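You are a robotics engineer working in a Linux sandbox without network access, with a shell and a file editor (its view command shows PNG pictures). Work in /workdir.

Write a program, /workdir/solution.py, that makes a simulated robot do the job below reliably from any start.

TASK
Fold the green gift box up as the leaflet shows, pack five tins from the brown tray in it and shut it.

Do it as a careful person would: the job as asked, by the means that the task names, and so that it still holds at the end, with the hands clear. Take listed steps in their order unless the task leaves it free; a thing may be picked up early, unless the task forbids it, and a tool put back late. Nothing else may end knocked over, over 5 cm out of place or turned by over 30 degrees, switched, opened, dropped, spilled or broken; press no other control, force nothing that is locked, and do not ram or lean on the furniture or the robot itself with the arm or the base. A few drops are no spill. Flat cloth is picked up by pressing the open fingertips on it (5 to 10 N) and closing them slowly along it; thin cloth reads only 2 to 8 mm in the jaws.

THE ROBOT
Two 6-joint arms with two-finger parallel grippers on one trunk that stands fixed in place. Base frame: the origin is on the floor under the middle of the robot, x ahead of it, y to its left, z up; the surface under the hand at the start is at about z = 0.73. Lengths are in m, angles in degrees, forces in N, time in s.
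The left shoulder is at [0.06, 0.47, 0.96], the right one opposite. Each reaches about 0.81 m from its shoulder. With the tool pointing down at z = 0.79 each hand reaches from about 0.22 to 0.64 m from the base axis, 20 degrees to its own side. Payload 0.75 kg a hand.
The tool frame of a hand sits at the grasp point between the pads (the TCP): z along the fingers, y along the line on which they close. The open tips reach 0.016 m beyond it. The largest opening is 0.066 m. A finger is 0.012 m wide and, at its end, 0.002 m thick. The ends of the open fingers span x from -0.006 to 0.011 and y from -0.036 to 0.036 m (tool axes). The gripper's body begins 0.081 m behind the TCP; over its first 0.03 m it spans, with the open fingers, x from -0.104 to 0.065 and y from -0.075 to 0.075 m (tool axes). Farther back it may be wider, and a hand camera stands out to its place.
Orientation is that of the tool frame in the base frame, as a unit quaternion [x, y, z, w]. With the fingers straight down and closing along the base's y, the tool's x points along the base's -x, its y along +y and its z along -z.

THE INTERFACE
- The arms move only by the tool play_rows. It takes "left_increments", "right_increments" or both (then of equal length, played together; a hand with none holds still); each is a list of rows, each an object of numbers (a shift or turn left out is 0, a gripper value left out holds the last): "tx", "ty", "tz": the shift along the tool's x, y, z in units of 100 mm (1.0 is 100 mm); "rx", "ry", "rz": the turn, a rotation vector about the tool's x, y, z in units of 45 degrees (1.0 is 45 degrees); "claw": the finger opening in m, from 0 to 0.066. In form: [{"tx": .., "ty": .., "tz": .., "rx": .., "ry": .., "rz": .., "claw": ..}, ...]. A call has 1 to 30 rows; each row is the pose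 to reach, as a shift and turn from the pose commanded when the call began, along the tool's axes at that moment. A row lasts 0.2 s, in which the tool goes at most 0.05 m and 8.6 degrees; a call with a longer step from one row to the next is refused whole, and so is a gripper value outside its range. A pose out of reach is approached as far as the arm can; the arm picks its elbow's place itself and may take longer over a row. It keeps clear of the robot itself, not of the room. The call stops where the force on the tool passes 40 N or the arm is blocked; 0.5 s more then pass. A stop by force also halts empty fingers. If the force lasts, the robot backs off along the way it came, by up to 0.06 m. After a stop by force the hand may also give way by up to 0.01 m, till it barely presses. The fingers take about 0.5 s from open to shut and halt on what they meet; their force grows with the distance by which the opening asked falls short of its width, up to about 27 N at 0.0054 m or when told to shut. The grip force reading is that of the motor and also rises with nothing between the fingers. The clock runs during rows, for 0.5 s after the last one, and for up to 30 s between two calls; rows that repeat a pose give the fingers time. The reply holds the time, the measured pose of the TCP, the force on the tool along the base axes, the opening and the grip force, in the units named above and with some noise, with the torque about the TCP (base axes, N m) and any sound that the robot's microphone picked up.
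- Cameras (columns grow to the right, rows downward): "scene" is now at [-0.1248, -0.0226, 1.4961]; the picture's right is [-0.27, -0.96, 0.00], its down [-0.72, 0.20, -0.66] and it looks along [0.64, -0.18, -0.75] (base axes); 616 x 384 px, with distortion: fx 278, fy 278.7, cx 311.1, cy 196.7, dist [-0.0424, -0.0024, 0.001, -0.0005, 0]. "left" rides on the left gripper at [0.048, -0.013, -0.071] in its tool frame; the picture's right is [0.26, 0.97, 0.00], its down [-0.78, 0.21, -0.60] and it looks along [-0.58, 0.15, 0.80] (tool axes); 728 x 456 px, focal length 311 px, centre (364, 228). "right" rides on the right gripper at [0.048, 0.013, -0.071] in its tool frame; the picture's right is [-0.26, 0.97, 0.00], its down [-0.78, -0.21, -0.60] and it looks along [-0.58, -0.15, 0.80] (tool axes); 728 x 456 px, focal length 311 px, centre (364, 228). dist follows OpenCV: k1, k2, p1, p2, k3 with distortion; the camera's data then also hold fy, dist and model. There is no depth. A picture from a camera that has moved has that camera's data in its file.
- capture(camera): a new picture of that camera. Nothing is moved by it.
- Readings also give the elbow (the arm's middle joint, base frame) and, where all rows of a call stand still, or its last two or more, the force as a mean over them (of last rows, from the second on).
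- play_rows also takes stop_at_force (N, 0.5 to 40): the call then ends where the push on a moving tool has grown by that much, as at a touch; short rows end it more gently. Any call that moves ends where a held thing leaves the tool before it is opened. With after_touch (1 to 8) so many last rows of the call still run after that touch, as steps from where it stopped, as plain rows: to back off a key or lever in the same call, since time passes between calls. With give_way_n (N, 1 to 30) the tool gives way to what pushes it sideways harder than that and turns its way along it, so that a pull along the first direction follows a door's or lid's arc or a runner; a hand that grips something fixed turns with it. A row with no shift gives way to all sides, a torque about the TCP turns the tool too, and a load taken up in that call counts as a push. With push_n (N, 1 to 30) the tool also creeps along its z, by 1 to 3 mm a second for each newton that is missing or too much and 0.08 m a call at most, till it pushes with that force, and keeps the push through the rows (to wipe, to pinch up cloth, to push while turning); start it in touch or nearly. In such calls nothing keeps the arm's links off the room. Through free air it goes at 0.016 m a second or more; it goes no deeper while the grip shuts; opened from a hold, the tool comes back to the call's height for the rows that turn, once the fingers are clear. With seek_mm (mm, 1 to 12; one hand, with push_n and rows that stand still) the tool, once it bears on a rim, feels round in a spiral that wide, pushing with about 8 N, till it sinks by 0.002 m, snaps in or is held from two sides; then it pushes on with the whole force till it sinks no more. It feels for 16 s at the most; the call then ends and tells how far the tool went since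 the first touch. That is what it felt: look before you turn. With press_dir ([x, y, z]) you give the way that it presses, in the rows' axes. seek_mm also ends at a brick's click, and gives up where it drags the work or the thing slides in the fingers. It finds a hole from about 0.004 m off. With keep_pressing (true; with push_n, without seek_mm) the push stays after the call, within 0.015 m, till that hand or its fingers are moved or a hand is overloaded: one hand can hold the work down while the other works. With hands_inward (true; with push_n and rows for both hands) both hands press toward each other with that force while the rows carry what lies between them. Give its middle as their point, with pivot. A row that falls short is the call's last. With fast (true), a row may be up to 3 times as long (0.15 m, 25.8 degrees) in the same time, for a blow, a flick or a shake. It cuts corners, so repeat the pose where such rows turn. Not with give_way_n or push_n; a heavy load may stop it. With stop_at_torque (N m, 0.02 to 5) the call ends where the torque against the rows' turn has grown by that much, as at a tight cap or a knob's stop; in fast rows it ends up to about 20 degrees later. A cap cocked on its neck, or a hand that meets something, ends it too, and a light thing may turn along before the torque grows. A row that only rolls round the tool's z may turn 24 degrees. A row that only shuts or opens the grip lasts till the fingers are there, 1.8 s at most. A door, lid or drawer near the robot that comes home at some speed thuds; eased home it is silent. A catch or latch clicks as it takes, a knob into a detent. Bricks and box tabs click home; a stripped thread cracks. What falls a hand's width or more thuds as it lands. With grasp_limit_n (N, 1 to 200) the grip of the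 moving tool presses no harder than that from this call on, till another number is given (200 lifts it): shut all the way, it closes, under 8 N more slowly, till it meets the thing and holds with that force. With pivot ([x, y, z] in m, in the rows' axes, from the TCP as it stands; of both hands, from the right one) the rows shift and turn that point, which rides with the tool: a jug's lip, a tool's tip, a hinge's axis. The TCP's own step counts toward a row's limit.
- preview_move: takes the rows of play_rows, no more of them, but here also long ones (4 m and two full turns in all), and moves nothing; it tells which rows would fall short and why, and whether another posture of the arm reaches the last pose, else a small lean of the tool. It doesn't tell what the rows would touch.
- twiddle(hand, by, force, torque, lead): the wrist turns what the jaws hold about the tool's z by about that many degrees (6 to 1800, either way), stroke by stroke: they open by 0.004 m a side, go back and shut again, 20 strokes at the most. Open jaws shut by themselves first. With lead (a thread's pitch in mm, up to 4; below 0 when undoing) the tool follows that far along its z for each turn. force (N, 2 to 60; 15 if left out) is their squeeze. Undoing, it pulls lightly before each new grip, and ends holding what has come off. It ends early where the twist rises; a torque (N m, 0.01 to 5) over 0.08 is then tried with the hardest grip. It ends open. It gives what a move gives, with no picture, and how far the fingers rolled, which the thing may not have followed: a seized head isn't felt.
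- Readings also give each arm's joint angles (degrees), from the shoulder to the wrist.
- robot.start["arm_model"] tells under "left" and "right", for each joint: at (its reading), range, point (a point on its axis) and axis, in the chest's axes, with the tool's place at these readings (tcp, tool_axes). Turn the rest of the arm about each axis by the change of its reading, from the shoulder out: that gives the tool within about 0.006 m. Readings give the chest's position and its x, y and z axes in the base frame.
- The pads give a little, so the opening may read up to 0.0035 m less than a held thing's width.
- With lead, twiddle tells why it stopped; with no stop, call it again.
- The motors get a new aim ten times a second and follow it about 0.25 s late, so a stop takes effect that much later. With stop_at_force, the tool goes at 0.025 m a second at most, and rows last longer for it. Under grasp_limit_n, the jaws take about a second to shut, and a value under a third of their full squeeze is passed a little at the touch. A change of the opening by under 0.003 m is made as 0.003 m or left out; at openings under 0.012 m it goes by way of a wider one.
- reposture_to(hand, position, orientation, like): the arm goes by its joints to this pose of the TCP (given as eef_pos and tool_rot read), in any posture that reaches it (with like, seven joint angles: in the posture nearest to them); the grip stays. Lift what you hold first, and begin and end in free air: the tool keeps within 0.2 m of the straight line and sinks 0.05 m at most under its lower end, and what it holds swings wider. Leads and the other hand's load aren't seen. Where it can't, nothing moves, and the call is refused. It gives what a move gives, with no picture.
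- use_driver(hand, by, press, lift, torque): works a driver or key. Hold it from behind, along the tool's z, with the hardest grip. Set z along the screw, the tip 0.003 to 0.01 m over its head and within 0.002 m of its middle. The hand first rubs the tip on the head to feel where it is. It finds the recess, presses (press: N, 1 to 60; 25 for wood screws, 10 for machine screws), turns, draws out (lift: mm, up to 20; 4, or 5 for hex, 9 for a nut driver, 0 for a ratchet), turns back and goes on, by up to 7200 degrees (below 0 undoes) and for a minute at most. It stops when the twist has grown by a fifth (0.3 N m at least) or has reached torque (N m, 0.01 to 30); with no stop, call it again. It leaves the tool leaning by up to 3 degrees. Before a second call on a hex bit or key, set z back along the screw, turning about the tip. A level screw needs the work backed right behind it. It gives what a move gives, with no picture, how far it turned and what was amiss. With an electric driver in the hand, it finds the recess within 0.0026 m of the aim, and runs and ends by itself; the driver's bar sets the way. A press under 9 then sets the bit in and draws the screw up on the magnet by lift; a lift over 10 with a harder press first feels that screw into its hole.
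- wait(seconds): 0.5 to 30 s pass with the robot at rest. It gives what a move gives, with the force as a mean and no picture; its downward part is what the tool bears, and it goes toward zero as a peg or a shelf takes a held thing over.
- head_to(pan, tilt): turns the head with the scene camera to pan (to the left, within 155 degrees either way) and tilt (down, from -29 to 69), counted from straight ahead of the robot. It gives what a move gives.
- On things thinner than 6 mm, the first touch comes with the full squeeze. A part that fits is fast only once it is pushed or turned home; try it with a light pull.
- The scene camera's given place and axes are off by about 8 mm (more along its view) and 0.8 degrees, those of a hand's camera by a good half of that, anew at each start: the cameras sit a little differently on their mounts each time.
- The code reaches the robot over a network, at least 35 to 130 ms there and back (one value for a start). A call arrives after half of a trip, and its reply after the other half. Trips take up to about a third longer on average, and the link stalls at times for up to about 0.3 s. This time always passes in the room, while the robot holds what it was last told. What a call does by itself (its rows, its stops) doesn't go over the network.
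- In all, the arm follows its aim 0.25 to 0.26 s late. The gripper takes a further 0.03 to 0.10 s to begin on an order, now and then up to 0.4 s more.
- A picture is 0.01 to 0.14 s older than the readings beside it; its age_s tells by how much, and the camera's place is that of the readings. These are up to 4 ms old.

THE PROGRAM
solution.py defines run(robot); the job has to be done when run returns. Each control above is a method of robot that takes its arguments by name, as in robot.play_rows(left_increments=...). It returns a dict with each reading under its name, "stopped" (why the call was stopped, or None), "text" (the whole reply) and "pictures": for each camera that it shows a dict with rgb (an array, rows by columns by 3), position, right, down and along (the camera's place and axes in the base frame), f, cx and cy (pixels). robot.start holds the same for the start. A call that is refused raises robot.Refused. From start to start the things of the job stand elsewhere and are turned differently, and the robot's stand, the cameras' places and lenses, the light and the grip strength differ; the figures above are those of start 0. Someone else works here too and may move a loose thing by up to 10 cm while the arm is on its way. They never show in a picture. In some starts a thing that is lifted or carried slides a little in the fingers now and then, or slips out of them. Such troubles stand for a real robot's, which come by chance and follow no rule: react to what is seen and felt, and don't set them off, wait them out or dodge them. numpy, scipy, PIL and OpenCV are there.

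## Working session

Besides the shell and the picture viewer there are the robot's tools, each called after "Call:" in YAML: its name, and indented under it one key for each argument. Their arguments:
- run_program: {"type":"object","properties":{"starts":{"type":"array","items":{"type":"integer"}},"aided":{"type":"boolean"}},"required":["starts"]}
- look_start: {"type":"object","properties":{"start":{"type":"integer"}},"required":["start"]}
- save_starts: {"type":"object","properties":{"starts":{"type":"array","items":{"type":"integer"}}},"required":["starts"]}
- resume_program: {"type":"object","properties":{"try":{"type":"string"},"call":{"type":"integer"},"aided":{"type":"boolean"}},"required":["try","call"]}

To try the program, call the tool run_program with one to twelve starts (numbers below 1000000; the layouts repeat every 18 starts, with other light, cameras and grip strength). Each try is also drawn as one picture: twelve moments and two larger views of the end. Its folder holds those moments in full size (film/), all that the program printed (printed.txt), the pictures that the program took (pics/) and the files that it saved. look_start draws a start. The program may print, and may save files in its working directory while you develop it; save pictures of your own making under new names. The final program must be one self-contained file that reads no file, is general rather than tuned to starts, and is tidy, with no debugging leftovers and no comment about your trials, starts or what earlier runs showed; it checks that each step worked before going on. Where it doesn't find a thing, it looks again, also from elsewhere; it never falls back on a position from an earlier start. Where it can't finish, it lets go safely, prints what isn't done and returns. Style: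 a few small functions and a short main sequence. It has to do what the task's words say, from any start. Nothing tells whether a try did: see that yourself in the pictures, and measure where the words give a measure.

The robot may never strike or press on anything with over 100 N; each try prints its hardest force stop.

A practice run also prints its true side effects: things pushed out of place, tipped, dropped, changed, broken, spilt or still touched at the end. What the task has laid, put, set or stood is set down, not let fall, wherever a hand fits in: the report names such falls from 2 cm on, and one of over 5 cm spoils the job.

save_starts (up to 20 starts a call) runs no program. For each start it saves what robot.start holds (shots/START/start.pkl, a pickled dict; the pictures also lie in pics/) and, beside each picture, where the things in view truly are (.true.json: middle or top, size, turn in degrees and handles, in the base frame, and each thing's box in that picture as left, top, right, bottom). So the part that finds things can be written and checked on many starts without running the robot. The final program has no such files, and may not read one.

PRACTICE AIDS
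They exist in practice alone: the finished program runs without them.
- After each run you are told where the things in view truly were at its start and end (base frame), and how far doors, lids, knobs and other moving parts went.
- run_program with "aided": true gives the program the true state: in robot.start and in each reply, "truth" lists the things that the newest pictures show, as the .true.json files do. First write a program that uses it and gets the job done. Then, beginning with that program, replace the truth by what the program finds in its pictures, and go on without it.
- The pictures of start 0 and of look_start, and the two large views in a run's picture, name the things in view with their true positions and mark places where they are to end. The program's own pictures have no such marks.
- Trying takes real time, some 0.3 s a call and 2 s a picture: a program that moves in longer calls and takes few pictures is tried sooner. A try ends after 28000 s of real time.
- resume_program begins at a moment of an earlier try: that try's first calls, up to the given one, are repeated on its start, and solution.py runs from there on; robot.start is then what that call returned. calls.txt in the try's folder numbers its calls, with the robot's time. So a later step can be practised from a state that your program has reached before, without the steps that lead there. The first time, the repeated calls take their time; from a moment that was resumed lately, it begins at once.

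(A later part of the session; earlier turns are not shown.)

```bash
cd /workdir && cat src/c_box.py src/d_room.py
```

```text
# ---------------------------------------------------------------- the box

def panels():
    """Each panel of the blank: its parent and its corners, anticlockwise; the first two lie on its crease."""
    table = {
        "bottom": (None, [(86.5, 91.5), (-86.5, 91.5), (-86.5, -91.5), (86.5, -91.5)]),
        "front": ("bottom", [(88, -91.5), (-88, -91.5), (-88, -141.5), (88, -141.5)]),
        "rim": ("front", [(83.5, -141.5), (-83.5, -141.5), (-83.5, -148.5), (83.5, -148.5)]),
        "lining": ("rim", [(83.3, -148.5), (-83.3, -148.5), (-80.4, -196), (80.4, -196)]),
        "back": ("bottom", [(-86.5, 91.5), (86.5, 91.5), (86.5, 141.5), (-86.5, 141.5)]),
        "lid": ("back", [(-82.3, 141.5), (82.3, 141.5), (82.3, 314), (-82.3, 314)]),
        "flap": ("lid", [(-76.8, 314), (76.8, 314), (65.2, 355.2), (-65.2, 355.2)])}
    for name, parent, corners in (
            ("side", "bottom", [(86.5, 89), (86.5, -89), (136, -89), (136, 89)]),
            ("front ear", "{} side", [(134, -88.2), (89, -88.2), (89, -148), (124, -148), (134, -128)]),
            ("back ear", "{} side", [(90, 88.2), (134, 88.2), (134, 125), (124, 145), (90, 145)]),
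            ("wing", "lid", [(82.3, 306.9), (82.3, 146), (99.1, 154.8), (112.4, 171.9), (123.5, 193.2),
                             (123.5, 290.8)])):
        table["far " + name] = parent.format("far"), corners
        table["near " + name] = parent.format("near"), [(-u, v) for u, v in corners[1::-1] + corners[:1:-1]]
    return {name: (parent, np.array([(u, v, CARD / 2) for u, v in corners]))
            for name, (parent, corners) in table.items()}


PANELS = panels()
SIDES = ["far side", "near side"]
EARS = ["near back ear", "near front ear", "far front ear", "far back ear"]
# The creases whose folds add up to a panel's slope, where there is more than its own.
CREASES = {"lining": ["front", "rim", "lining"], "lid": ["back", "lid"]}


def cut_edges(name):
    corners = PANELS[name][1]
    if name == "bottom":
        return join(edge_points([(u, v, CARD / 2) for u, v in slot], 2) for slot in SLOTS)
    return edge_points(np.roll(corners, -1, 0), 3, closed=False)


CUT_EDGES = {name: cut_edges(name) for name in PANELS}
RIMS = {name: np.vstack([np.linspace(a, b, 1 + int(norm(b - a) / 20), endpoint=False)
                         for a, b in zip(corners, np.roll(corners, -1, 0))]) for name, (_, corners) in PANELS.items()}
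PLACE = ("x", "y", "yaw")


class Box:
    """Where the box lies and how far each of its creases is folded.

    Creases that have been worked on since the last look are loose: they may be anywhere within a range.
    """

    def __init__(self, place):
        self.state = {**dict(zip(PLACE, place)), **{name: 0.0 for name in PANELS}}
        self.loose = {}

    def place(self):
        return np.array([self.state[name] for name in PLACE])

    def pose(self):
        return on_table(*self.place())

    def put(self, pose):
        self.state.update(x=pose[0, 3], y=pose[1, 3], yaw=np.arctan2(pose[1, 0], pose[0, 0]) / DEG)

    def slope(self, name):
        return sum(self.state[each] for each in CREASES.get(name, [name]))

    def standing(self):
        return [name for name in SIDES if self.state[name] > 55]

    def frame(self, name, changes=()):
        """What takes the panel's points from the flat blank to where they are on the box."""
        parent, (a, b, *_) = PANELS[name]
        if parent is None:
            return np.eye(4)
        angle = dict(changes).get(name, self.state[name])
        return self.frame(parent, changes) @ shift(*a) @ turn(*(b - a) / norm(b - a) * angle) @ shift(*-a)

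    def points(self):
        return np.vstack([apply(frame, RIMS[name]) for name, frame in self.frames().items()])

    def gap(self, points):
        return np.min([gap_to_block(points, frame, PANELS[name][1].min(0) - 1.5, PANELS[name][1].max(0) + 1.5)
                       for name, frame in self.frames().items()], 0)

    def frames(self, changes=()):
        """For each panel, what takes its points from the flat blank to where they are now."""
        state = {**self.state, **dict(changes)}
        frames = {"bottom": on_table(state["x"], state["y"], state["yaw"])}
        for name, (parent, (a, b, *_)) in list(PANELS.items())[1:]:
            frames[name] = frames[parent] @ shift(*a) @ turn(*(b - a) / norm(b - a) * state[name]) @ shift(*-a)
        return frames

    def edges(self, view, frames):
        """The rims of the panels' faces towards the camera, as an entry of a model to fit."""
        eye = view.pose[:3, 3]
        facing = {name: np.tanh((apply(inv(frame), eye)[2] - CARD / 2) / 3) for name, frame in frames.items()}
        points = np.vstack([apply(frames[name], CUT_EDGES[name][0] + [0, 0, facing[name] * CARD / 2])
                            for name in PANELS])

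        def directions():
            along = np.vstack([CUT_EDGES[name][1] @ frames[name][:3, :3].T * facing[name] for name in PANELS])
            for name, (_, corners) in PANELS.items():
                start, ends = apply(inv(frames[name]), eye), apply(inv(frames[name]), points)
                share = (CARD / 2 - start[2]) / (ends[:, 2] - start[2] + 1e-9)
                hits = start + share[:, None] * (ends - start)
                inside = np.cross(np.roll(corners, -1, 0) - corners, hits[:, None] - corners)[..., 2].min(1) > 0
                along[inside & (share > 0) & (share < 1)] = 0
            return along

        return view, view.pose, points, directions, False

    def silhouette(self, view, frames):
        """The box as the view would show it, at half size."""
        pixels = view.project(np.vstack([apply(frames[name], RIMS[name]) for name in PANELS]))
        mask = np.zeros(view.card.shape, np.uint8)
        for rim in np.split(np.rint(pixels * 8).astype(np.int32), np.cumsum([len(rim) for rim in RIMS.values()])[:-1]):
            cv2.fillPoly(mask, [rim], 1, shift=4)
        return mask

    def mismatch(self, view):
        """By how many pixels, on the whole, the box's outline misses that in the view."""
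        mask = self.silhouette(view, self.frames())
        inner, outer, around = cv2.erode(mask, None), cv2.dilate(mask, None), cv2.dilate(mask, np.ones((13, 13)))
        bare = cv2.morphologyEx(view.card, cv2.MORPH_CLOSE, np.ones((7, 7))) < -0.5
        wrong = (inner & bare).sum() + ((around - outer) & (view.card > 0.5)).sum()
        return 2 * (wrong + 10) / (((outer - mask) & bare).sum() + 10)

    def measure(self, views, slid):
        """Updates the state from pictures, where the box may have slid by about so much."""
        loose = self.loose

        def overlap(changes):
            frames = self.frames(changes)
            return sum(np.vdot(self.silhouette(view, frames).astype(np.float32), view.card)
                       * ((view.pose[2, 3] - TABLE) / 200) ** 2 for view in views)

        def support(changes):
            frames = self.frames(changes)
            return sum(view.find_edges(points, along(), 1.5)[0].sum()
                       for view, _, points, along, _ in (self.edges(view, frames) for view in views))

        def align(size):
            names = [*PLACE, *loose]
            start = np.array([self.state[name] for name in names])
            simplex = start + np.vstack([0 * start, np.diag([1, 1, 0.4] + [1.2] * len(loose))]) * size
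            best = minimize(lambda x: -overlap(zip(names, x)), start, method="Nelder-Mead",
                            options={"initial_simplex": simplex, "xatol": abs(size) / 30, "fatol": np.inf})
            self.state.update(zip(names, best.x))

        def scan(score, step):
            for name, (low, high) in loose.items():
                self.state[name] = max(np.arange(low, high + 1, step),
                                       key=lambda angle: score({name: angle}) - abs(angle - self.state[name]) / 20)

        def refine(spreads):
            def model(x):
                frames = self.frames(zip(spreads, x))
                return [self.edges(view, frames) for view in views]

            x, _ = fit(model, [self.state[name] for name in spreads], list(spreads.values()), (6, 4, 3))
            self.state.update(zip(spreads, x))

        for size in (2 * slid, -2 * slid):
            align(size)
            scan(overlap, 4)
        align(6)
        refine(dict.fromkeys(PLACE, 1.5))
        scan(lambda changes: support(changes) + overlap(changes) / 40, 2)
        refine({name: 1.5 for name in self.state if self.state[name] or name in loose})


# ---------------------------------------------------------------- the room

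def gap_to_block(points, frame, low, high):
    local = apply(inv(frame), points)
    outside = np.maximum(low - local, local - high)
    return norm(outside.clip(0), axis=-1) + outside.max(-1).clip(None, 0)


def grid(*axes):
    return np.stack(np.meshgrid(*axes, indexing="ij"), -1).reshape(-1, len(axes))


def find_rim(view, mask, rim, guess, span):
    """The place on the table at which the mask holds just inside a rim and not outside it, and how well."""
    place, span, even = np.array(guess, float), np.array(span, float), np.linspace(-1, 1, 31)
    for inset in (20, 8):
        places = place + grid(even, even, even) * span
        inner, outer = (np.nan_to_num(view.sample(mask, view.project(apply(on_table(*places.T), rim(each))))).mean(1)
                        for each in (inset, -inset))
        order = np.argsort(outer - inner)[:20]
        place = places[order][abs(places[order, 2] - places[order[0], 2]) < 20].mean(0)
        span = np.array([30, 40, 15])
    return on_table(*place), (inner - outer).max()


def leaflet_rim(inset):
    corners = [(0, y * (210 - inset), z) for y, z in ((1, 200), (1, inset), (-1, inset), (-1, 200))]
    return apply(turn(y=27), edge_points(corners, 20, closed=False)[0])


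def tray_rim(inset):
    corners = [(x * (67.5 - inset), y * (105 - inset), 14) for x, y in ((1, 1), (1, -1), (-1, -1), (-1, 1))]
    return edge_points(corners, 15)[0]


class Room:
    """What hands and box have to keep clear of: the robot's plate, the leaflet, the tray and other low things."""

    CELL = 4.0
    XS, YS = np.arange(100, 900, CELL), np.arange(-700, 900, CELL)

    def __init__(self, view, box):
        around = view.project(apply(box.pose(), BLANK_EDGES[0] * [1.15, 1.08, 0]))
        wood = np.log(8 + np.array([view.sample(view.rgb[..., i], around) for i in range(3)]))
        wood = np.median(wood[:, wood[0] > np.nanmax(wood[0]) - 0.5], 1)
        r, g, b = (np.log(8 + view.rgb) - wood).transpose(2, 0, 1)
        white = np.clip((b - r) / 0.15, 0, 1) * (g > -0.6) * (1 - view.green)
        foot, self.leaflet_seen = find_rim(view, white, leaflet_rim, (620, 150, 0), (220, 400, 40))
        self.leaflet = foot @ turn(y=27)
        red = np.argwhere(view.from_above(r - g, self.XS[:140], self.YS, TABLE + 30) > 0.6)
        middle = np.median(red, 0) * self.CELL + [self.XS[0], self.YS[0]] if len(red) else (400, -200)
        self.tray, self.tray_seen = find_rim(view, np.clip(-g / 0.7, 0, 1) * (r > g), tray_rim, (*middle, 0), (50, 50, 90))
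        things = (view.from_above(r - b, self.XS, self.YS, TABLE + 20) > 0.5).astype(np.uint8)
        things = cv2.morphologyEx(things, cv2.MORPH_OPEN, np.ones((5, 5)))
        self.free = cv2.distanceTransform(1 - things, cv2.DIST_L2, 5) * self.CELL

    def gap(self, points):
        cells = np.rint((points[..., :2] - [self.XS[0], self.YS[0]]) / self.CELL).astype(int)
        cells = cells.clip(0, np.array(self.free.shape) - 1)
        return np.min([np.maximum(self.free[cells[..., 0], cells[..., 1]] - 2, points[..., 2] - TABLE - 33),
                       gap_to_block(points, np.eye(4), (-400, -700, 795), (174, 700, 843)),
                       gap_to_block(points, self.tray, (-68, -105, -50), (68, 105, 33)),
                       gap_to_block(points, self.leaflet, (0, -213, -50), (80, 213, 300))], 0)


# ---------------------------------------------------------------- planning

# Balls that fill a hand, the first its fingers: middle and radius.
BALLS = np.array([(0, 0, -24, 11), (0, 0, -60, 20), (-6, -63, -109, 16), (-6, 63, -109, 16), (-6, -35, -112, 19),
                  (-6, 35, -112, 19), (-4, 0, -135, 34), (-50, 0, -128, 22), (-84, 0, -126, 28), (45, 0, -98, 22),
                  (0, 0, -175, 34)])
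ROOMY = 10.0


def balls(arm, q, poses):
    """Middles and radii of the balls that fill hand and forearm."""
    out, up = 59.55 * np.cos(q[..., 1]) + 300 * np.sin(q[..., 1]), 300 * np.cos(q[..., 1]) - 59.55 * np.sin(q[..., 1])
    elbow = np.stack([out * np.cos(q[..., 0]), out * np.sin(q[..., 0]), up], -1)[..., None, :] + arm.shoulder[:3, 3]
    forearm = elbow + np.linspace(0, 1, 6)[:, None] * (apply(poses, [(0, 0, -216)]) - elbow)
    return np.concatenate([apply(poses, BALLS[:, :3]), forearm], -2), np.r_[BALLS[:, 3], np.full(6, 36)]


def filled(arm, path):
    """The same with the fingers, along a path of joint angles."""
    poses = np.array([arm.pose(q) for q in path])
    middles, radii = balls(arm, np.array(path), poses)
    fingers = apply(poses, [(0, side * (arm.width / 2 + up / 5), -up) for side in (1, -1) for up in (8, 45)])
    return np.concatenate([middles, fingers], 1), np.r_[radii, 8, 18, 8, 18]


def gap_to_other(rig, arm, points):
    other = rig.other(arm)
    middles, radii = filled(other, [other.q])
    return (norm(points[..., None, :] - middles[0], axis=-1) - radii).min(-1)


def leeway(rig, arm, poses, alone=True):
    """How much room arm and hand have along each series of poses, for both ways of bending the wrist.

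    Counts mm of clearance or reach and degrees to a joint's limit or to a straight wrist alike.
    Gives the first joint angles too.
    """
    q, slack = arm.postures(poses)
    q = np.unwrap(q, axis=-2)
    middles, radii = balls(arm, q[0], poses)
    gap = np.minimum(rig.room.gap(middles), middles[..., 2] - TABLE + ROOMY)
    gap[..., 0] = np.inf
    gap = gap if alone else np.minimum(gap, gap_to_other(rig, arm, middles) - 8)
    clear = np.minimum((gap - radii).min(-1), slack - 5)
    limit = np.minimum(q - LIMITS[0], LIMITS[1] - q).min(-1) / DEG - 12
    bend = q[..., 4] * np.exp(1j * q[..., 3]) / DEG
    straight = abs(np.linspace(bend[..., :-1], bend[..., 1:], 7)).min((0, -1)) - 13
    return np.minimum(np.minimum(limit, clear).min(-1), straight), q[..., 0, :]


def room_for(rig, arm, ways, alone=True):
    return leeway(rig, arm, rig.box.pose() @ np.array(list(ways.values())), alone)[0].max()


def choose(rig, arm, ways):
    """Of several ways, each a list of poses on the box, the first of the roomiest, and the joints that begin it."""
    room, first = leeway(rig, arm, rig.box.pose() @ np.array(list(ways.values())), alone=False)
    score = room.clip(None, 2 * ROOMY) + room.clip(None, ROOMY) * 3 - np.linspace(0, 8, len(ways))
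    best = np.unravel_index((score - 2 * abs(first - arm.q).max(-1)).argmax(), score.shape)
    if room[best] < -6:
        raise Failed(f"the {arm.name} hand has no room")
    return list(ways)[best[1]], first[best]


def sparing(rig, arm, holds, ways):
    """Those of the arm's holds that leave the other hand room for one of its ways."""
    rooms, middles = [], []
    for each, series in ((arm, holds), (rig.other(arm), ways)):
        poses = rig.box.pose() @ np.array(list(series.values()))
        rooms.append(leeway(rig, each, poses)[0].max(0))
        places, radii = balls(each, each.postures(poses)[0][0], poses)
        middles.append(places)
    gaps = norm(middles[0][:, -1, None, None, :, None] - middles[1][:, :, None], axis=-1) - radii - radii[:, None]
    room = np.minimum(np.minimum(gaps.min((2, 3, 4)) - 8, rooms[1]).max(1), rooms[0])
    return {hold: holds[hold] for hold, each in zip(holds, room) if each >= min(room.max() - 2, ROOMY)}


def best_place(rig, tasks):
    """The nearest place for the box at which each task, an arm and its ways, has room; None if it has already."""
    def room_at(places):
        frames = on_table(*places.T)[:, None, None]
        return np.min([leeway(rig, arm, frames @ np.array(list(ways.values())))[0].max((0, 2)) for arm, ways in tasks], 0)

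    here = rig.box.place()
    room = room_at(here[None])[0]
    if room > 0.4 * ROOMY:
        return None
    outline = apply(inv(rig.box.pose()), rig.box.points())
    turns = np.linspace(-1, 1, 7) if rig.box.standing() else [0]
    best = np.array([395, 200, 0 if rig.box.standing() else here[2]])
    for span, count in (((68, 150, 30), 9), ((12, 27, 7.5), 7)):
        places = best + grid(*[np.linspace(-1, 1, count)] * 2, turns) * span
        clear = np.min([rig.room.gap(apply(on_table(*(places + share * (here - places)).T), outline)).min(1) + share * 16
                        for share in (0, 0.5)], 0) - 6
        places, clear = places[clear >= min(0, clear.max())], clear[clear >= min(0, clear.max())]
        rooms = np.minimum(room_at(places), clear)
        index = (rooms.clip(None, 1.8 * ROOMY) - norm((places - here) * [1, 1, 3], axis=1) / 40).argmax()
        best = places[index]
    return best if rooms[index] > room + 3 else None


def path_clearance(rig, arm, path):
    """The least gap at each point of a path of joint angles, to room, table, box and the other arm."""
    middles, radii = filled(arm, path)
    gaps = rig.room.gap(middles), rig.box.gap(middles), middles[..., 2] - TABLE, gap_to_other(rig, arm, middles)
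    return (np.min(gaps, 0) - radii).min(1)


def travel(rig, arm, pose, near=None, claw=None):
    """Takes the hand through free air to the pose, by way of higher places if something is in the way."""
    goal = arm.solve(pose, near)
    if goal is None:
        raise Failed(f"the {arm.name} hand cannot reach {pose[:3, 3].round()}")
    enough = min(25, path_clearance(rig, arm, [arm.q, goal]).min() - 2)
    best = (-np.inf, None)
    for lift, aside in ((0, 0), (8, 0), (18, 0), (15, 20), (32, 0), (30, 45), (15, -20)):
        change = np.array([aside * arm.side, -lift, 0, 0, 0, 0]) * DEG
        stops = [arm.q, arm.q + change, goal + change, goal] if lift else [arm.q, goal]
        path = np.vstack([arm.joint_path(a, b) for a, b in zip(stops, stops[1:])])
        best = max(best, (path_clearance(rig, arm, path).min(), stops), key=lambda each: each[0])
        if best[0] >= enough:
            break
    for stop in best[1][1:]:
        rig.swing(arm, stop, claw)


def parked(arm):
    return hand(330, 560 * arm.side, 1020, -30 * arm.side)


def park(rig, arm):
    if steps(arm.pose(), parked(arm), 40, 15) > 1:
        travel(rig, arm, parked(arm), claw=66)
```

```bash
cd /workdir && cat src/h_setup.py dev/harness.py dev/all.py mk.py tmp/pin.py tmp/ed.py br.sh
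```

```text
# ---------------------------------------------------------------- getting ready

def learn_arm(rig, arm, place):
    """Looks at the blank from several postures and learns the arm's errors from that."""
    shots = []
    for v, yaw, lean_x, lean_y, height in ((60, 10, 0, 5, 250), (0, 60, -20, 30, 150), (120, 110, 15, 20, 200),
                                           (-60, 150, 20, 35, 170), (-90, 90, 0, 45, 130), (-40, 40, 20, 10, 140),
                                           (200, -10, -15, -15, 170), (220, -60, 0, -5, 220), (0, -20, 0, 30, 190)):
        for extra in range(0, 50, 5):
            target = apply(on_table(*place), (0, v if arm.side > 0 else v / 3 - 80, 0))
            pose = hand(*target, -yaw * arm.side, lean_x, (lean_y + extra) * arm.side)
            pose = pose @ shift(z=height / pose[2, 2])
            pose[0, 3] = np.clip(pose[0, 3], 290, 400)
            if arm.solve(shift(10, -10 * arm.side) @ pose) is not None:
                rig.swing(arm, arm.solve(pose), claw=66)
                rig.wait(0.5)
                picture = rig.robot.capture(camera=arm.name)["pictures"][arm.name]
                shots.append((arm.q, View(picture), picture))
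                break
    return calibrate(arm, shots, place)




def turn_head(rig, aside=0):
    if rig.aside != aside:
        rig.robot.head_to(pan=12 + aside, tilt=52)
        rig.aside = aside
        rig.wait(0.5)


def look_for_blank(rig):
    for aside in (0, 20, -20, 45, -45):
        turn_head(rig, aside)
        place = find_blank(rig)
        if place is not None:
            return place
    raise Failed("the flat box is not to be seen")


def get_ready(rig):
    """Finds the blank and what stands around it, and learns the errors of arms and cameras."""
    for arm in rig.arms:
        rig.swing(arm, arm.solve(parked(arm)))
    place = look_for_blank(rig)
    for arm in rig.arms:
        for _ in range(3):
            found = learn_arm(rig, arm, place)
            print(arm.name, found, abs(arm.errors / ARM_SPREAD).max().round(1))
            rig.swing(arm, arm.solve(parked(arm)))
            before, place = place, look_for_blank(rig)
            if norm(place - before) < 3 and sum(found[1:]) > 300:
                break
            arm.errors *= 0
        else:
            raise Failed(f"the {arm.name} hand's camera does not find the flat box")
    rig.box = Box(place)
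    rig.room = Room(rig.look(), rig.box)


# ---------------------------------------------------------------- the job

def raise_sides(rig):
    for name in sorted(SIDES, key=lambda name: -room_for(rig, rig.left, bend_ways(rig.box, name))):
        raise_panel(rig, name, 77, 137, 25)


def raise_wings(rig):
    for name in ("far wing", "near wing"):
        raise_panel(rig, name, 86, 160, 25)


def raise_flap(rig):
    raise_panel(rig, "flap", 72, 137, 25)


STEPS = [(get_ready, "finding the box"), (raise_sides, "raising the sides"), (fold_ears, "turning the ears in"),
         (fold_front, "locking the front wall"), (raise_wings, "raising the lid's wings"),
         (raise_flap, "raising the lid's flap"), (raise_back, "raising the back wall"),
         (pack_tins, "packing the tins"), (shut_lid, "shutting the lid")]


def carry_out(rig, step):
    """Tries the step up to four times, with a fresh look at the box after each setback."""
    for _ in range(4):
        try:
            if rig.box and rig.box.loose:
                look_over(rig)
            step(rig)
            return True
        except (Failed, rig.robot.Refused) as why:
            print("Setback:", why)
            stand_back(rig)
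    return False


def run(robot):
    rig = Rig(robot)
    for number, (step, _) in enumerate(STEPS):
        if not carry_out(rig, step):
            print("Not done:", ", ".join(name for _, name in STEPS[number:]))
            return
    print("The box is folded, packed and shut.")
import pickle as _pk, base64 as _b64, traceback as _tb
np.set_printoptions(suppress=True,linewidth=200,precision=1)
class Spy:
    def __init__(s,r): s.r=r; s.n=0; s.start=r.start; s.Refused=r.Refused; s.truth={}; s.both={}; s.pics=[]; s.tag=''; s.trace=[]
    def __getattr__(s,k):
        f=getattr(s.r,k)
        def g(**kw):
            r=f(**kw); s.n+=1
            if 'time' in r: s.t=r['time']
            for line in r['text'].split('\n'):
                if any(w in line.lower() for w in('sound','heard','click','thud','short')): print('   !!',s.n,line[:200])
                if 'out of reach' in line and G.get('strict',0): raise RuntimeError(line)
            if k=='capture':
                s.truth={t['name'].replace('green gift box','').strip() or 'box':t for t in r.get('truth') or []}
                s.both.update(s.truth); c=kw['camera']; p=r['pictures'][c]; name=f'v{s.n:04d}_{c}_{s.tag}'
                cv2.imwrite(name+'.jpg',np.asarray(p['rgb'])[...,::-1],[1,95])
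                rig=G.get('rig'); arm={'left':rig.left,'right':rig.right}.get(c)
                v=View({**p,'rgb':np.zeros((4,4,3))})
                s.pics.append((name,{a:b for a,b in p.items() if a!='rgb'},arm.pose()@arm.camera_mount() if arm else v.pose@nudge(rig.head_errors),r.get('truth'),[(a.pose(),a.width) for a in rig.arms],dict(rig.box.state) if rig.box else None,G.pop('ask',None)))
            return r
        return g
G={}
def mark(name,**extra):
    rig=G['rig']; G.update(extra)
    st=dict(arms=[a.__dict__ for a in rig.arms],rig={k:_enc(v) for k,v in rig.__dict__.items() if k not in('robot','left','right','arms','reply')},G={k:(('obj',type(v).__name__,{a:b for a,b in v.__dict__.items() if b is not rig}) if type(v).__name__ in('Box','Room') else v) for k,v in G.items() if k!='rig'},n=rig.robot.n)
    _pk.dump(st,open(f'state_{name}.pkl','wb')); print('MARK',name,'call',rig.robot.n,'t',getattr(rig.robot,'t',0))
def snap(tag,*cams):
    rig=G['rig']; rig.robot.tag=tag; T={}
    for c in cams or ('scene',): rig.robot.capture(camera=c); T.update(rig.robot.truth)
    rig.robot.tag=''
    ab=lambda k:''.join(w[0] for w in k.split()).upper()
    print(rig.robot.n,tag,T.get('box',{}).get('centre'),T.get('box',{}).get('yaw'),T.get('box',{}).get('tilt'),' '.join(f"{ab(k)}={t['now']:.0f}" for k,t in sorted(T.items()) if abs(t.get('now',0))>0.5))
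    return T
def where(arm,B,tag=''):
    p=inv(B)@arm.pose(); e=between(arm.nominal(arm.q),arm.aim)
    print('   ',tag,arm.name,p[:3,3],'z',np.round(p[:3,2]*100),'w',round(arm.width,1),'F',G['rig'].reply[arm.name+'_contact_force'],'grip',G['rig'].reply[arm.name+'_finger_force'],'q',(arm.q/DEG).round().astype(int)[3:],'dq',(arm.q-arm.goal)/DEG)
_play=Rig.play
def _traced(self,arm,path,claws=None,free=True,**o):
    try: _play(self,arm,path,claws,free,**o)
    finally:
        r=self.reply; self.robot.trace.append(dict(n=self.robot.n,arm=arm.name,q=arm.q,aimq=arm.solve_nominal(arm.aim,arm.q),goal=arm.goal,way=arm.way,free=free,F=r[arm.name+'_contact_force'],T=r[arm.name+'_torque'],stopped=r['stopped'],pose=arm.pose(),w=arm.width))
Rig.play=_traced
def run(robot):
    spy=Spy(robot); rig=G['rig']=Rig(spy)
    if STATE:
        st=_pk.loads(_b64.b64decode(STATE))
        for a,d in zip(rig.arms,st['arms']): a.__dict__.update(d)
        rig.__dict__.update({k:_dec(v) for k,v in st['rig'].items()}); spy.n=st['n']; rig.reply=robot.start
        for k,v in st['G'].items():
            if isinstance(v,tuple) and len(v)==3 and isinstance(v[0],str) and v[0]=='obj':
                o=object.__new__(globals()[v[1]]); o.__dict__.update(v[2]); v=o
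            G[k]=v
    try: experiment(rig)
    except Exception: print('EXC',' > '.join(f'{f.name}:{f.lineno}' for f in _tb.extract_tb(__import__('sys').exc_info()[2])),_tb.format_exc().strip().split('\n')[-1])
    _pk.dump(spy.pics,open('pics.pkl','wb'))
    _pk.dump(spy.trace,open('trace.pkl','wb'))
    print(' '*2500+'.')
TN={'front':'front wall','rim':'wall top','lining':'inner wall','back':'back wall','lid':'lid','flap':'lid flap'}
for _a,_b in(('near','left'),('far','right')):
    for _n in('side','front ear','back ear'): TN[f'{_a} {_n}']=f'{_b} {_n}'
    TN[f'{_a} wing']=f'{_b} lid wing'
def report(box,n=None,T=None):
    T=G['rig'].robot.truth if T is None else T
    print('      est',np.array([box.state[k] for k in('x','y','yaw')]),' '.join(f"{k}={box.state[k]:.0f}/{T.get(TN[k],{}).get('now',np.nan):.0f}"+(f'({n[k]})' if n else '') for k in TN if abs(box.state[k])>0.5 or abs(T.get(TN[k],{}).get('now',0))>1),sum(n.values()) if n else '')
def see(tag,box,loose=(),cams=('right',),slid=4):
    rig=G['rig']; rig.robot.tag=tag; T={}; V=[]
    for c in cams: V.append(rig.look({'left':rig.left,'right':rig.right}.get(c))); T.update(rig.robot.truth)
    rig.robot.tag=''; n=box.measure(V,loose,slid); print(rig.robot.n,tag,end=''); report(box,n,T); return T


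def _enc(v): return ('obj',type(v).__name__,v.__dict__) if type(v).__name__ in('Box','Room') else v
def _dec(v):
    if isinstance(v,tuple) and len(v)==3 and isinstance(v[0],str) and v[0]=='obj':
        o=object.__new__(globals()[v[1]]); o.__dict__.update(v[2]); return o
    return v
def tell(rig,arm,tag,grip=None):
    P=inv(rig.box.pose()@(grip.crease@shift(z=-1.5) if grip else np.eye(4)))@arm.pose(); tips=apply(P,[(0,arm.width/2,0),(0,-arm.width/2,0)])
    tips=tips[np.argsort(tips[:,0])][:,::2] if grip else tips
    ang=''
    if not grip: tips=np.r_[tips[np.argmax(tips[:,1])],(inv(rig.box.pose())[:3,:3]@between(arm.pose(arm.goal),arm.pose())[:3])].round().astype(int)
    if tag in G.get('snaps',()):
        rig.robot.tag=tag; rig.robot.capture(camera=arm.name); rig.robot.tag=''; T=rig.robot.truth
        ang=' '.join(f"{''.join(w[0] for w in k.split()) if ' ' in k else k}={T[TN[k]]['now']:.0f}" for k in TN if TN[k] in T and abs(T[TN[k]]['now']-rig.box.state[k])>3)
    if tag[:4]=='bear' and not G.get('verbose'): return
    if tag[:2]=='f[' and not G.get('verbose'): return
    if tag=='curl' and not ang: return
    if tag=='curl': print('            ',ang); return
    print(f".  {rig.robot.n} {tag:6}",np.round(tips,1).tolist(),'w',round(arm.width,1),'g',rig.reply[arm.name+'_finger_force'],'F',np.round(rig.reply[arm.name+'_contact_force']).astype(int),ang)
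_survey=survey
def survey(rig,arm=None,slid=6.0):
    loose=dict(rig.box.loose); G['ask']=(loose,slid); rig.robot.tag='s'; rig.robot.both={}; r=_survey(rig,arm,slid); rig.robot.tag=''; T=rig.robot.both; box=rig.box
    b=T.get('box'); e=b and box.place()-[b['centre'][0]*1000,b['centre'][1]*1000,b['yaw']]
    if b: e=e-G.setdefault('off',e)
    ang=' '.join(f"{k}={box.state[k]:.0f}/{T.get(TN[k],{}).get('now',np.nan):.0f}" for k in TN if k in loose or abs(box.state[k]-T.get(TN[k],{}).get('now',box.state[k]))>5)
    odd=max(rig.misses)>1.5 or (b and abs(e).max()>2.5)
    print(('' if ang or odd else '.')+f' {rig.robot.n} see',box.place().round(),*(('err',e,'mis',np.array(rig.misses)) if odd else ()),ang)
    return r
_choose=choose
def choose(rig,arm,ways):
    way,q=_choose(rig,arm,ways); print('. choose',arm.name,list(ways).index(way),way if isinstance(way,tuple) else '','room',leeway(rig,arm,rig.box.pose()@np.array(ways[way]))[0].max().round(),(q/DEG).round()[3:]); return way,q
_slide=slide_box
def slide_box(rig,place):
    print('SLIDE',rig.box.place(),'->',place); return _slide(rig,place)
import contextlib as _cl
@_cl.contextmanager
def attempt():
    try: yield
    except Failed as e: print('ATTEMPT FAILED',G['rig'].robot.n,e)
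_stand=stand_back
def stand_back(rig):
    snap('back','left','right','scene'); _stand(rig)
def experiment(rig):
    for i,(step,name) in enumerate(STEPS):
        if i<G.get('next',0): continue
        if not carry_out(rig,step): print('NOT DONE',name); break
        mark(step.__name__.split('_')[1],next=i+1)
    snap('end')
import sys,glob,base64,pickle
src=''.join(open(f).read() for f in sorted(glob.glob('/workdir/src/*.py')))
if len(sys.argv)>1:
    st=''
    if len(sys.argv)>2:
        d=glob.glob(f'/workdir/runs/{int(sys.argv[2].split("_")[0]):03d}_'+('start'+sys.argv[2].split('_')[1] if '_' in sys.argv[2] else '*'))[0]; b=open(f'{d}/state_{sys.argv[3]}.pkl','rb').read(); st=base64.b64encode(b).decode(); print('resume',d.split('/')[-1],pickle.loads(b)['n'])
    src+=f'STATE={st!r}\n'+open('/workdir/dev/harness.py').read()+open(f'/workdir/dev/{sys.argv[1]}.py').read()
open('/workdir/solution.py','w').write(src.rstrip()+'\n'); compile(src,'solution.py','exec')
import re,sys,glob
for d in sorted(glob.glob(f'/workdir/runs/{sys.argv[1]}*')):
    cur=[];k=0
    for l in open(d+'/printed.txt'):
        m=re.match(r'\.\s+(\d+) (sq|rolled)\s+\[\[(\S+), (\S+)\], \[(\S+), (\S+)\]\] w (\S+) g (\S+) F \[(.*)\]',l)
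        if m: cur.append(m.groups()); continue
        if cur and ' see ' in l:
            k+=1
            if k<=int(sys.argv[2]): print(d[-2:],cur[0][0],'x',cur[0][4],'z',cur[0][3],cur[0][5],'Fz',cur[0][8].split()[2],'w/g',' '.join(f'{c[6]}/{float(c[7]):.0f}' for c in cur),re.findall(r'(?:\w+ side|lining|\w+ wing|flap)=\S+',l)[:1])
            cur=[]
def sub(f,a,b):
    f=f if '/' in f else __import__('glob').glob(f'/workdir/src/{f}_*.py')[0]
    s=open(f).read(); assert s.count(a)==1,(f,a,s.count(a)); open(f,'w').write(s.replace(a,b))
def fn(name,new):
    "replace a top-level function"
    import glob,re
    for f in glob.glob('/workdir/src/*.py'):
        s=open(f).read(); m=re.search(r'^def '+name+r'\(.*?(?=\n\n\n|\n*\Z)',s,re.S|re.M)
        if m: open(f,'w').write(s[:m.start()]+new.strip('\n')+s[m.end():]); return
    raise KeyError(name)
#!/bin/bash
# brief log of runs given by number
for n in "$@"; do D=$(ls -d /workdir/runs/$(printf %03d $n)_*); for d in $D; do echo "== $d"; sed 's/ *$//' $d/printed.txt | grep -v '^----' | grep -v '^\.' | grep -v '^ *\.$' | cut -c1-200; done; done; date
```

```bash
cd /workdir && python3 tmp/pin.py 055 9 | cut -c1-170 | head -60; ls runs | tail -12
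```

```text
t0 75 x 14.0 z 1.5 3.8 Fz 23 w/g 62.4/16 62.1/15 61.4/13 60.2/11 57.9/8 ['far side=18/20']
t0 125 x 12.1 z 1.1 3.6 Fz 27 w/g 63.0/14 62.4/16 46.4/0 46.4/0 46.4/0 ['near side=4/0']
t0 139 x 11.2 z 1.0 3.5 Fz 29 w/g 62.4/14 62.1/16 46.1/0 46.1/0 46.1/0 ['near side=4/0']
t0 154 x 13.3 z 0.4 2.7 Fz 28 w/g 64.0/13 63.4/16 62.7/13 44.8/0 44.8/0 ['near side=7/4']
t0 172 x 10.4 z 0.9 3.4 Fz 27 w/g 60.8/13 60.2/15 58.6/14 57.6/10 56.0/7 ['near side=22/20']
t0 292 x 15.7 z 0.5 3.0 Fz 22 w/g 62.4/13 62.1/16 61.4/14 60.5/11 55.4/8 ['lining=4/9']
t0 416 x 22.1 z 0.8 3.3 Fz 22 w/g 63.4/13 62.4/15 61.4/15 59.2/10 55.7/6 ['far wing=18/23']
t0 466 x 20.3 z 0.8 3.3 Fz 30 w/g 63.4/16 62.7/14 61.4/14 59.2/10 55.7/7 ['near wing=28/24']
t0 504 x 21.6 z -0.1 2.7 Fz 28 w/g 63.7/12 63.0/14 61.8/15 59.8/10 56.3/8 ['flap=25/24']
10 75 x 9.4 z 2.4 4.2 Fz 17 w/g 53.1/4 45.1/0 45.1/0 45.1/0 45.1/0 ['far side=1/0']
10 92 x 15.9 z -0.4 2.5 Fz 25 w/g 65.0/16 63.4/16 46.4/0 46.4/0 46.4/0 ['far side=0/0']
10 107 x 15.8 z -0.4 2.4 Fz 22 w/g 63.0/13 62.7/16 47.4/0 47.4/0 47.4/0 ['far side=-0/0']
10 120 x 13.7 z 0.2 2.6 Fz 23 w/g 62.7/13 61.4/13 60.5/14 59.2/10 44.5/0 ['far side=9/10']
10 132 x 15.0 z -0.2 2.8 Fz 2 w/g 65.9/0 ['far side=10/10']
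10 144 x 15.2 z -0.0 2.6 Fz 23 w/g 63.0/13 60.5/16 59.2/16 57.6/11 55.0/7 ['far side=22/26']
10 181 x 10.7 z 0.9 3.5 Fz 28 w/g 61.4/13 60.8/15 60.2/13 58.9/12 65.3/0 ['near side=10/13']
10 319 x 16.7 z 0.4 3.1 Fz 19 w/g 63.7/13 63.4/15 62.7/13 60.5/9 45.8/0 ['lining=0/6']
10 335 x 17.0 z 0.5 3.2 Fz 19 w/g 64.0/12 63.4/14 62.4/16 53.4/8 47.4/2 ['lining=4/12']
12 75 x 13.4 z 0.9 3.0 Fz 22 w/g 63.5/12 62.9/15 61.4/13 60.0/10 58.1/7 ['far side=15/18']
12 130 x 13.3 z -0.3 2.5 Fz 28 w/g 62.3/12 59.7/13 59.1/15 58.0/10 56.4/8 ['near side=14/17']
12 284 x 17.3 z -0.5 2.2 Fz 19 w/g 63.8/16 63.5/15 62.9/13 61.6/13 52.8/8 ['lining=2/8']
12 309 x 15.1 z 0.6 2.7 Fz 22 w/g 60.0/12 59.5/14 50.0/10 50.0/10 50.0/10 ['lining=8/9']
12 322 x 14.6 z 0.8 3.1 Fz 18 w/g 61.9/13 52.8/10 49.8/11 49.8/11 49.8/11 ['lining=6/9']
12 337 x 14.8 z 0.6 2.9 Fz 19 w/g 59.7/13 59.1/15 49.8/12 49.8/12 49.8/12 ['lining=4/9']
12 350 x 14.9 z 0.5 2.8 Fz 24 w/g 60.0/13 59.5/15 58.5/12 50.5/8 50.5/8 ['lining=9/10']
12 364 x 14.7 z 0.6 2.8 Fz 23 w/g 59.9/13 59.3/15 50.7/11 50.7/11 50.7/11 ['lining=7/11']
12 377 x 15.0 z 0.6 3.0 Fz 21 w/g 60.6/13 59.9/15 50.7/10 50.7/10 50.7/10 ['lining=9/11']
13 85 x 11.8 z 0.9 3.4 Fz 24 w/g 61.3/12 61.0/16 60.2/13 45.9/0 45.9/0 ['near side=6/5']
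13 103 x 10.6 z 0.5 2.6 Fz 24 w/g 60.2/12 59.7/14 58.9/12 57.5/12 55.1/9 ['near side=20/20']
13 149 x 15.2 z -0.2 2.3 Fz 20 w/g 63.2/13 62.1/14 61.3/15 59.9/13 58.1/7 ['far side=21/19']
13 291 x 18.5 z -0.6 2.2 Fz 19 w/g 63.7/15 63.5/14 62.9/16 61.6/9 51.6/6 ['lining=10/8']
t3 83 x 11.9 z 0.2 2.3 Fz 26 w/g 61.0/12 60.5/16 59.8/13 44.4/0 44.4/0 ['near side=6/6']
t3 99 x 12.1 z 0.0 2.3 Fz 30 w/g 60.7/12 60.3/15 59.3/16 58.0/13 55.7/9 ['near side=20/22']
t3 157 x 18.1 z -1.0 1.9 Fz 21 w/g 63.9/16 63.5/14 62.6/16 61.2/12 59.1/7 ['far side=18/19']
t3 296 x 19.2 z -1.1 1.7 Fz 24 w/g 64.6/16 64.4/15 63.7/12 62.3/12 52.7/7 ['lining=3/9']
t3 320 x 15.2 z 0.4 2.7 Fz 21 w/g 62.6/12 61.9/15 51.3/11 49.5/11 49.5/11 ['lining=7/11']
t3 336 x 17.3 z 0.4 2.8 Fz 20 w/g 63.9/17 63.0/14 49.0/8 49.0/8 49.0/8 ['lining=11/11']
t3 350 x 16.1 z 0.4 2.8 Fz 16 w/g 62.6/12 59.6/15 49.5/9 49.5/9 49.5/9 ['lining=13/11']
t3 363 x 16.2 z 0.5 2.9 Fz 17 w/g 62.8/12 57.0/15 49.5/10 49.5/10 49.5/10 ['lining=10/11']
t3 375 x 13.4 z 0.7 2.7 Fz 21 w/g 60.5/13 59.8/15 49.7/12 49.7/12 49.7/12 ['lining=9/11']
t5 101 x 16.1 z -0.5 2.2 Fz 18 w/g 62.0/9 58.8/16 47.0/0 47.0/0 47.0/0 ['far side=0/1']
t5 115 x 14.6 z -0.3 2.2 Fz 22 w/g 61.6/16 57.1/16 56.6/15 55.6/10 44.6/0 ['far side=13/13']
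t5 129 x 13.4 z -0.5 2.2 Fz 20 w/g 58.6/11 54.8/15 49.4/11 49.4/11 49.4/11 ['far side=14/14']
t5 141 x 15.5 z -0.5 2.1 Fz 21 w/g 59.4/14 58.6/15 53.8/13 48.2/6 48.2/6 ['far side=18/18']
t5 155 x 14.3 z -0.4 2.3 Fz 17 w/g 57.8/13 55.7/14 47.5/6 47.5/6 47.5/6 ['far side=18/18']
t5 172 x 12.9 z 0.6 2.8 Fz 23 w/g 59.0/13 49.1/11 49.1/11 49.1/11 49.1/11 ['far side=19/18']
t5 185 x 12.6 z 0.4 2.6 Fz 24 w/g 58.0/13 50.8/11 50.8/11 50.8/11 50.8/11 ['far side=19/19']
t5 197 x 12.2 z 0.7 2.8 Fz 21 w/g 56.9/13 50.2/12 50.2/12 50.2/12 50.2/12 ['far side=19/18']
t5 208 x 12.6 z 0.7 2.9 Fz 19 w/g 57.6/13 49.0/10 49.0/10 49.0/10 49.0/10 ['far side=18/18']
051_start15
052_start15
053_start15
054_start10
054_start12
054_start3
055_start0
055_start10
055_start12
055_start13
055_start3
055_start5
```

```bash
cd /workdir && cat src/f_lid.py src/g_tins.py
```

```text
# ---------------------------------------------------------------- back wall and lid

BOTTOM_HOLDS = hold_ways((u, -33, -90 * way + aside, lean * way) for aside in (0, -20, 20) for u in (-35, 0)
                         for way, lean in ((1, 18), (-1, 18), (1, 8), (-1, 8)))
RIM_HOLDS = hold_ways(((u, -87, -90 * way + aside, lean * way, 50) for aside in (0, -15, 15) for lean in (35, 42)
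                       for u in (-35, 35, 0) for way in (1, -1)), (0, -10, 90))


def back_ways(box):
    wings = [Grip(box, name, lean * far, yaw, along * far) for name, far in (("far wing", 1), ("near wing", -1))
             for lean in (42, 32) for along in (0, 22) for yaw in (90, -90)]
    return {grip: [grip.lookout(), *(grip.fork(90, 0, 18, 2, back=back) for back in (box.state["back"], 30, 55, 75))]
            for grip in wings}


def raise_back(rig):
    """Lifts the lid by a wing, so that the back wall comes up, while the other hand holds the bottom down."""
    arm = rig.left
    for _ in range(4):
        if rig.box.slope("lid") > 20:
            return
        hold_for(rig, rig.right, BOTTOM_HOLDS, 18, back_ways(rig.box))
        grip = approach(rig, arm, back_ways(rig.box))
        rig.box.loose = {"back": (0, 60), "lid": (-10, 40)}
        take(rig, arm, grip)
        if arm.holds():
            follow(rig, arm, *[grip.fork(90, 0, 18, 2, back=back) for back in np.linspace(rig.box.state["back"], 75, 7)[1:]])
            rig.wait(15)
            lead(rig, arm, *[grip.fork(90, 0, 18, 2, back=back) for back in (65, 55, 45)], free=False)
            rig.box.state["back"] = 40
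        release(rig, arm, 30)
        rig.move(arm, shift(z=50) @ arm.pose(), claw=66, pace=25)
        let_go(rig, rig.right, 120)
        survey(rig, rig.right)
    raise Failed("the back wall does not come up")


def behind_lid(box, slope, u, yaw, lean):
    """Shut fingers behind the lid's far end: against its corner while it leans back, later with their tips on it."""
    def outside(along):
        return apply(box.frame("lid", {"back": min(slope, 90), "lid": max(slope - 90, 0)}), (u, 141.5 + along, 0))

    tilt, face = abs(lean) * DEG, (90 - abs(lean) + (11 if lean > 0 else 20)) * DEG
    touch = outside(174) - 24 * np.array([0, np.cos(face), np.sin(face)]) if slope * DEG < face else outside(150)
    middle = touch + 5 * np.array([0, np.cos(tilt), -np.sin(tilt)]) * np.clip((180 - abs(lean) - slope) / 20, -1, 1)
    return shift(*middle) @ turn(z=yaw) @ turn(y=180 + lean)


def lid_ways(box):
    slope = box.slope("lid")
    return {way: [shift(0, 25, 60) @ behind_lid(box, slope, *way),
                  *(behind_lid(box, each, *way) for each in np.linspace(slope, 180, 7))]
            for way in ((u, 90 * way, lean * way) for lean in (22, 32, 12) for u in (30, -30, 55) for way in (1, -1))}


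def lower_lid(rig):
    """One hand pushes the lid over. The other holds the front wall down and then tucks the flap in."""
    left, right = rig.arms
    held = hold_for(rig, right, RIM_HOLDS, 14, lid_ways(rig.box))
    way = reach_for(rig, left, lid_ways(rig.box), claw=10)
    slope, frame = rig.box.slope("lid"), rig.box.pose()

    def push(*slopes):
        rig.move(left, *[frame @ behind_lid(rig.box, each, *way) for each in slopes], free=False)
        tell(rig, left, 'l')
        tell(rig, right, 'lid')

    lead(rig, left, shift(0, 25) @ behind_lid(rig.box, slope, *way), claw=10, pace=15)
    push(*np.linspace(slope, 149, 12))
    lead(rig, right, shift(z=8) @ held, shift(0, -32, 14) @ held, free=False)
    push(156, 163)
    rig.box.state.update(back=90, lid=71)
    rig.box.loose = {"lid": (60, 78)}
    survey(rig, right)
    lead(rig, right, shift(0, 7, 17) @ held, free=False, pace=5)
    tell(rig, right, 'lid')
    push(167, 171, 171)
    lead(rig, right, shift(0, -20, 25) @ held, shift(0, -40, 100) @ held, free=False, pace=15)
    push(176)
    bear_on(rig, left, inv(rig.box.pose()) @ frame @ behind_lid(rig.box, 180, *way), 16)
    tell(rig, left, 'lid')
    rig.wait(25)
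    let_go(rig, left)


def shut_lid(rig):
    for _ in range(4):
        with attempt():
            lower_lid(rig)
        stand_back(rig)
        rig.wait(20)
        view = rig.look()
        rig.box.state.update(back=89, lid=89)
        rig.box.measure([view], 10)
        print('  shut?', rig.box.mismatch(view), rig.box.slope("lid"))
        if rig.box.mismatch(view) < 1.5 and rig.box.slope("lid") > 173:
            return
        rig.box.state.update(back=55, lid=45)
        rig.box.loose = {"back": (10, 90), "lid": (0, 90)}
        survey(rig)
    raise Failed("the lid does not stay shut")




# ---------------------------------------------------------------- the tins

TIN_RADIUS, TIN_HEIGHT = 21.0, 25.0
SPOTS = np.array([(31, 44, CARD), (-31, 44, CARD), (0, 2, CARD), (31, -40, CARD), (-31, -40, CARD)])
CIRCLE = np.array([(np.cos(angle), np.sin(angle), 0) for angle in np.arange(0, 360, 15) * DEG])
OPEN_FINGERS = np.array([(x, side * (27 + 0.44 * up), -up) for side in (1, -1) for up in (0, 7, 14, 28, 42)
                         for x in (-5 - 0.36 * up, 0, 5 + 0.2 * up)])


def in_box(rig, points):
    return abs(apply(inv(rig.box.pose()), points)[..., :2]).max(-1) < 80


def find_tins(rig, view, middle, span, step):
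    """The middles of the feet of the standing tins that the view shows around a place, the clearest first."""
    feet = grid(*[np.arange(each - reach, each + reach + 1, step) for each, reach in zip(middle, span)], [TABLE])
    on_tray = (abs(apply(inv(rig.room.tray), feet)[:, :2]) < (70, 108)).all(1)
    feet[:, 2] += np.where(in_box(rig, feet), CARD, 6 * on_tray)

    def redness(radius, height):
        points = feet[:, None] + radius * CIRCLE + np.multiply.outer(height, (0, 0, 1))
        return np.nan_to_num(view.sample(view.red, view.project(points))).mean(1)

    pixel = norm(view.pose[:3, 3] - feet.mean(0)) / view.focal[0]
    inner, outer = TIN_RADIUS - 0.8 * pixel - 0.7, TIN_RADIUS + 2 * pixel + 0.7
    outline = TIN_HEIGHT * ((feet - view.pose[:3, 3]) @ CIRCLE.T > 0)
    scores = (redness(inner, TIN_HEIGHT) + redness(inner, outline.clip(8))) / 2 - 0.7 * redness(outer, outline)
    scores += 0.25 * (feet[:, 2] > TABLE)
    tins = []
    while scores.max() > 0.5:
        far = norm(feet - feet[scores.argmax()], axis=1)
        tins.append(np.average(feet, 0, (scores - scores.max() + 0.1).clip(0) * (far < 12)))
        scores[far < 36] = 0
    return np.reshape(tins, (-1, 3))


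def look_for_tins(rig):
    """All five tins, on the box. The head turns if they do not all show."""
    for aside in (0, -20, 20):
        turn_head(rig, aside)
        tins = find_tins(rig, survey(rig), (420, 0), (240, 520), 4)
        if len(tins) >= 5:
            return apply(inv(rig.box.pose()), tins[:5])
    raise Failed("not all five tins are to be seen")


def astride(foot, yaw, lean, height=0.0):
    return shift(*foot) @ shift(z=19 + height) @ turn(z=yaw) @ turn(y=180 + lean) @ shift(z=7)


def tin_yaws(rig, foot, lean, others):
    """The yaws at which the open hand fits around a tin, between the other tins and the walls, with the room there."""
    yaws = np.arange(0, 360, 15)
    poses = np.array([astride(foot, yaw, lean) for yaw in yaws])
    points, radii = apply(poses, np.vstack([OPEN_FINGERS, BALLS[1:, :3]])), np.r_[0 * OPEN_FINGERS[:, 0], BALLS[1:, 3] * 1.4 - 8]
    beside = norm(points[..., None, :2] - others[:, :2], axis=-1).min(-1) - TIN_RADIUS
    gaps = np.minimum(np.maximum(beside, points[..., 2] - foot[2] - TIN_HEIGHT), rig.box.gap(apply(rig.box.pose(), points)))
    return dict(zip(yaws.tolist(), (gaps - radii).min(1)))


def carry_ways(rig, tin, spot, others):
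    """Ways to take a tin and set it down, with the hand leaning alike throughout."""
    rooms = {}
    for lean in (0, -15, 15, -27, 27, -36, -44):
        takes, puts = (tin_yaws(rig, foot, lean, others) for foot in (tin, spot))
        rooms.update({(first, last, lean): min(takes[first], puts[last])
                      for first, last in product(list(takes)[::2], puts) if np.cos((last - first) * DEG) > 0})
    ways, enough = {}, min(4, np.percentile(list(rooms.values()), 90))
    for first, last, lean in (way for way in rooms if rooms[way] >= enough):
        taken, up, over = astride(tin, first, lean), astride(tin, first, lean, 60), astride(spot, last, lean, 63)
        ways[first, last, lean] = [taken @ shift(z=-75), taken, up, blend(up, over, 0.5), over, astride(spot, last, lean)]
    return ways


def free_spot(packed):
    """The next of the planned places, or else the one farthest from the tins in the box."""
    spots = np.vstack([SPOTS, grid(*[np.linspace(-44, 44, 12)] * 2, [CARD])])
    gaps = norm(spots[:, None, :2] - packed[:, :2], axis=-1).min(1, initial=99)
    return spots[np.where((gaps > 47) & (np.arange(len(spots)) < len(SPOTS)), 999, gaps).argmax()]


def take_tin(rig, arm, tin, yaw, lean):
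    """Looks at the tin from close by, grips it and lifts it."""
    seen = find_tins(rig, rig.look(arm), apply(rig.box.pose(), tin)[:2], (22, 22), 1)
    if not len(seen):
        raise Failed("the tin is no longer there")
    print('.   tin', tin, apply(inv(rig.box.pose()), seen[0]), seen[0])
    tin = apply(inv(rig.box.pose()), seen[0])
    lead(rig, arm, astride(tin, yaw, lean, 22), claw=62, pace=18)
    rig.settle(arm, rig.box.pose() @ astride(tin, yaw, lean, 22), within=3)
    lead(rig, arm, astride(tin, yaw, lean))
    rig.settle(arm, rig.box.pose() @ astride(tin, yaw, lean), within=2)
    lead(rig, arm, astride(tin, yaw, lean), claw=0, free=False)
    tell(rig, arm, 'tin')
    if abs(arm.width - 2 * TIN_RADIUS + 1.5) > 4:
        raise Failed("the tin is not between the fingers")
    lead(rig, arm, astride(tin, yaw, lean, 60), pace=15, free=False)


def put_tin(rig, arm, spot, yaw, lean):
    """Carries the tin over the box, makes sure of the box's place and sets the tin down."""
    lead(rig, arm, astride(spot, yaw, lean, 63), pace=22, free=False)
    survey(rig, arm)
    lead(rig, arm, astride(spot, yaw, lean, 63), astride(spot, yaw, lean, 32), pace=15, free=False)
    rig.settle(arm, rig.box.pose() @ astride(spot, yaw, lean, 32), within=3)
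    lead(rig, arm, astride(spot, yaw, lean, 4), free=False)
    lead(rig, arm, *[astride(spot, yaw, lean)] * 2, press=3)
    tell(rig, arm, 'put')


def pack_tins(rig):
    for _ in range(14):
        for arm in rig.arms:
            park(rig, arm)
        tins = look_for_tins(rig)
        packed = abs(tins[:, :2]).max(1) < 62
        print('. tins', tins[:, :2].round().tolist())
        if packed.all():
            return
        index, spot = (norm(tins, axis=1) + 1e4 * packed).argmin(), free_spot(tins[packed])
        ways = carry_ways(rig, tins[index], spot, np.delete(tins, index, 0))
        arm = max(rig.arms[::-1], key=lambda arm: min(ROOMY, room_for(rig, arm, ways)))
        if room_for(rig, arm, ways) < 3 and make_room(rig, (rig.right, {way[1:]: ways[way][-2:] for way in ways})):
            continue
        first, last, lean = reach_for(rig, arm, ways)
        with attempt():
            take_tin(rig, arm, tins[index], first, lean)
            put_tin(rig, arm, spot, last, lean)
        withdraw(rig, arm, arm.pose(), claw=max(arm.width, 51))
        let_go(rig, arm, TABLE + 110 - arm.pose()[2, 3])
    raise Failed("not all tins are in the box")
```

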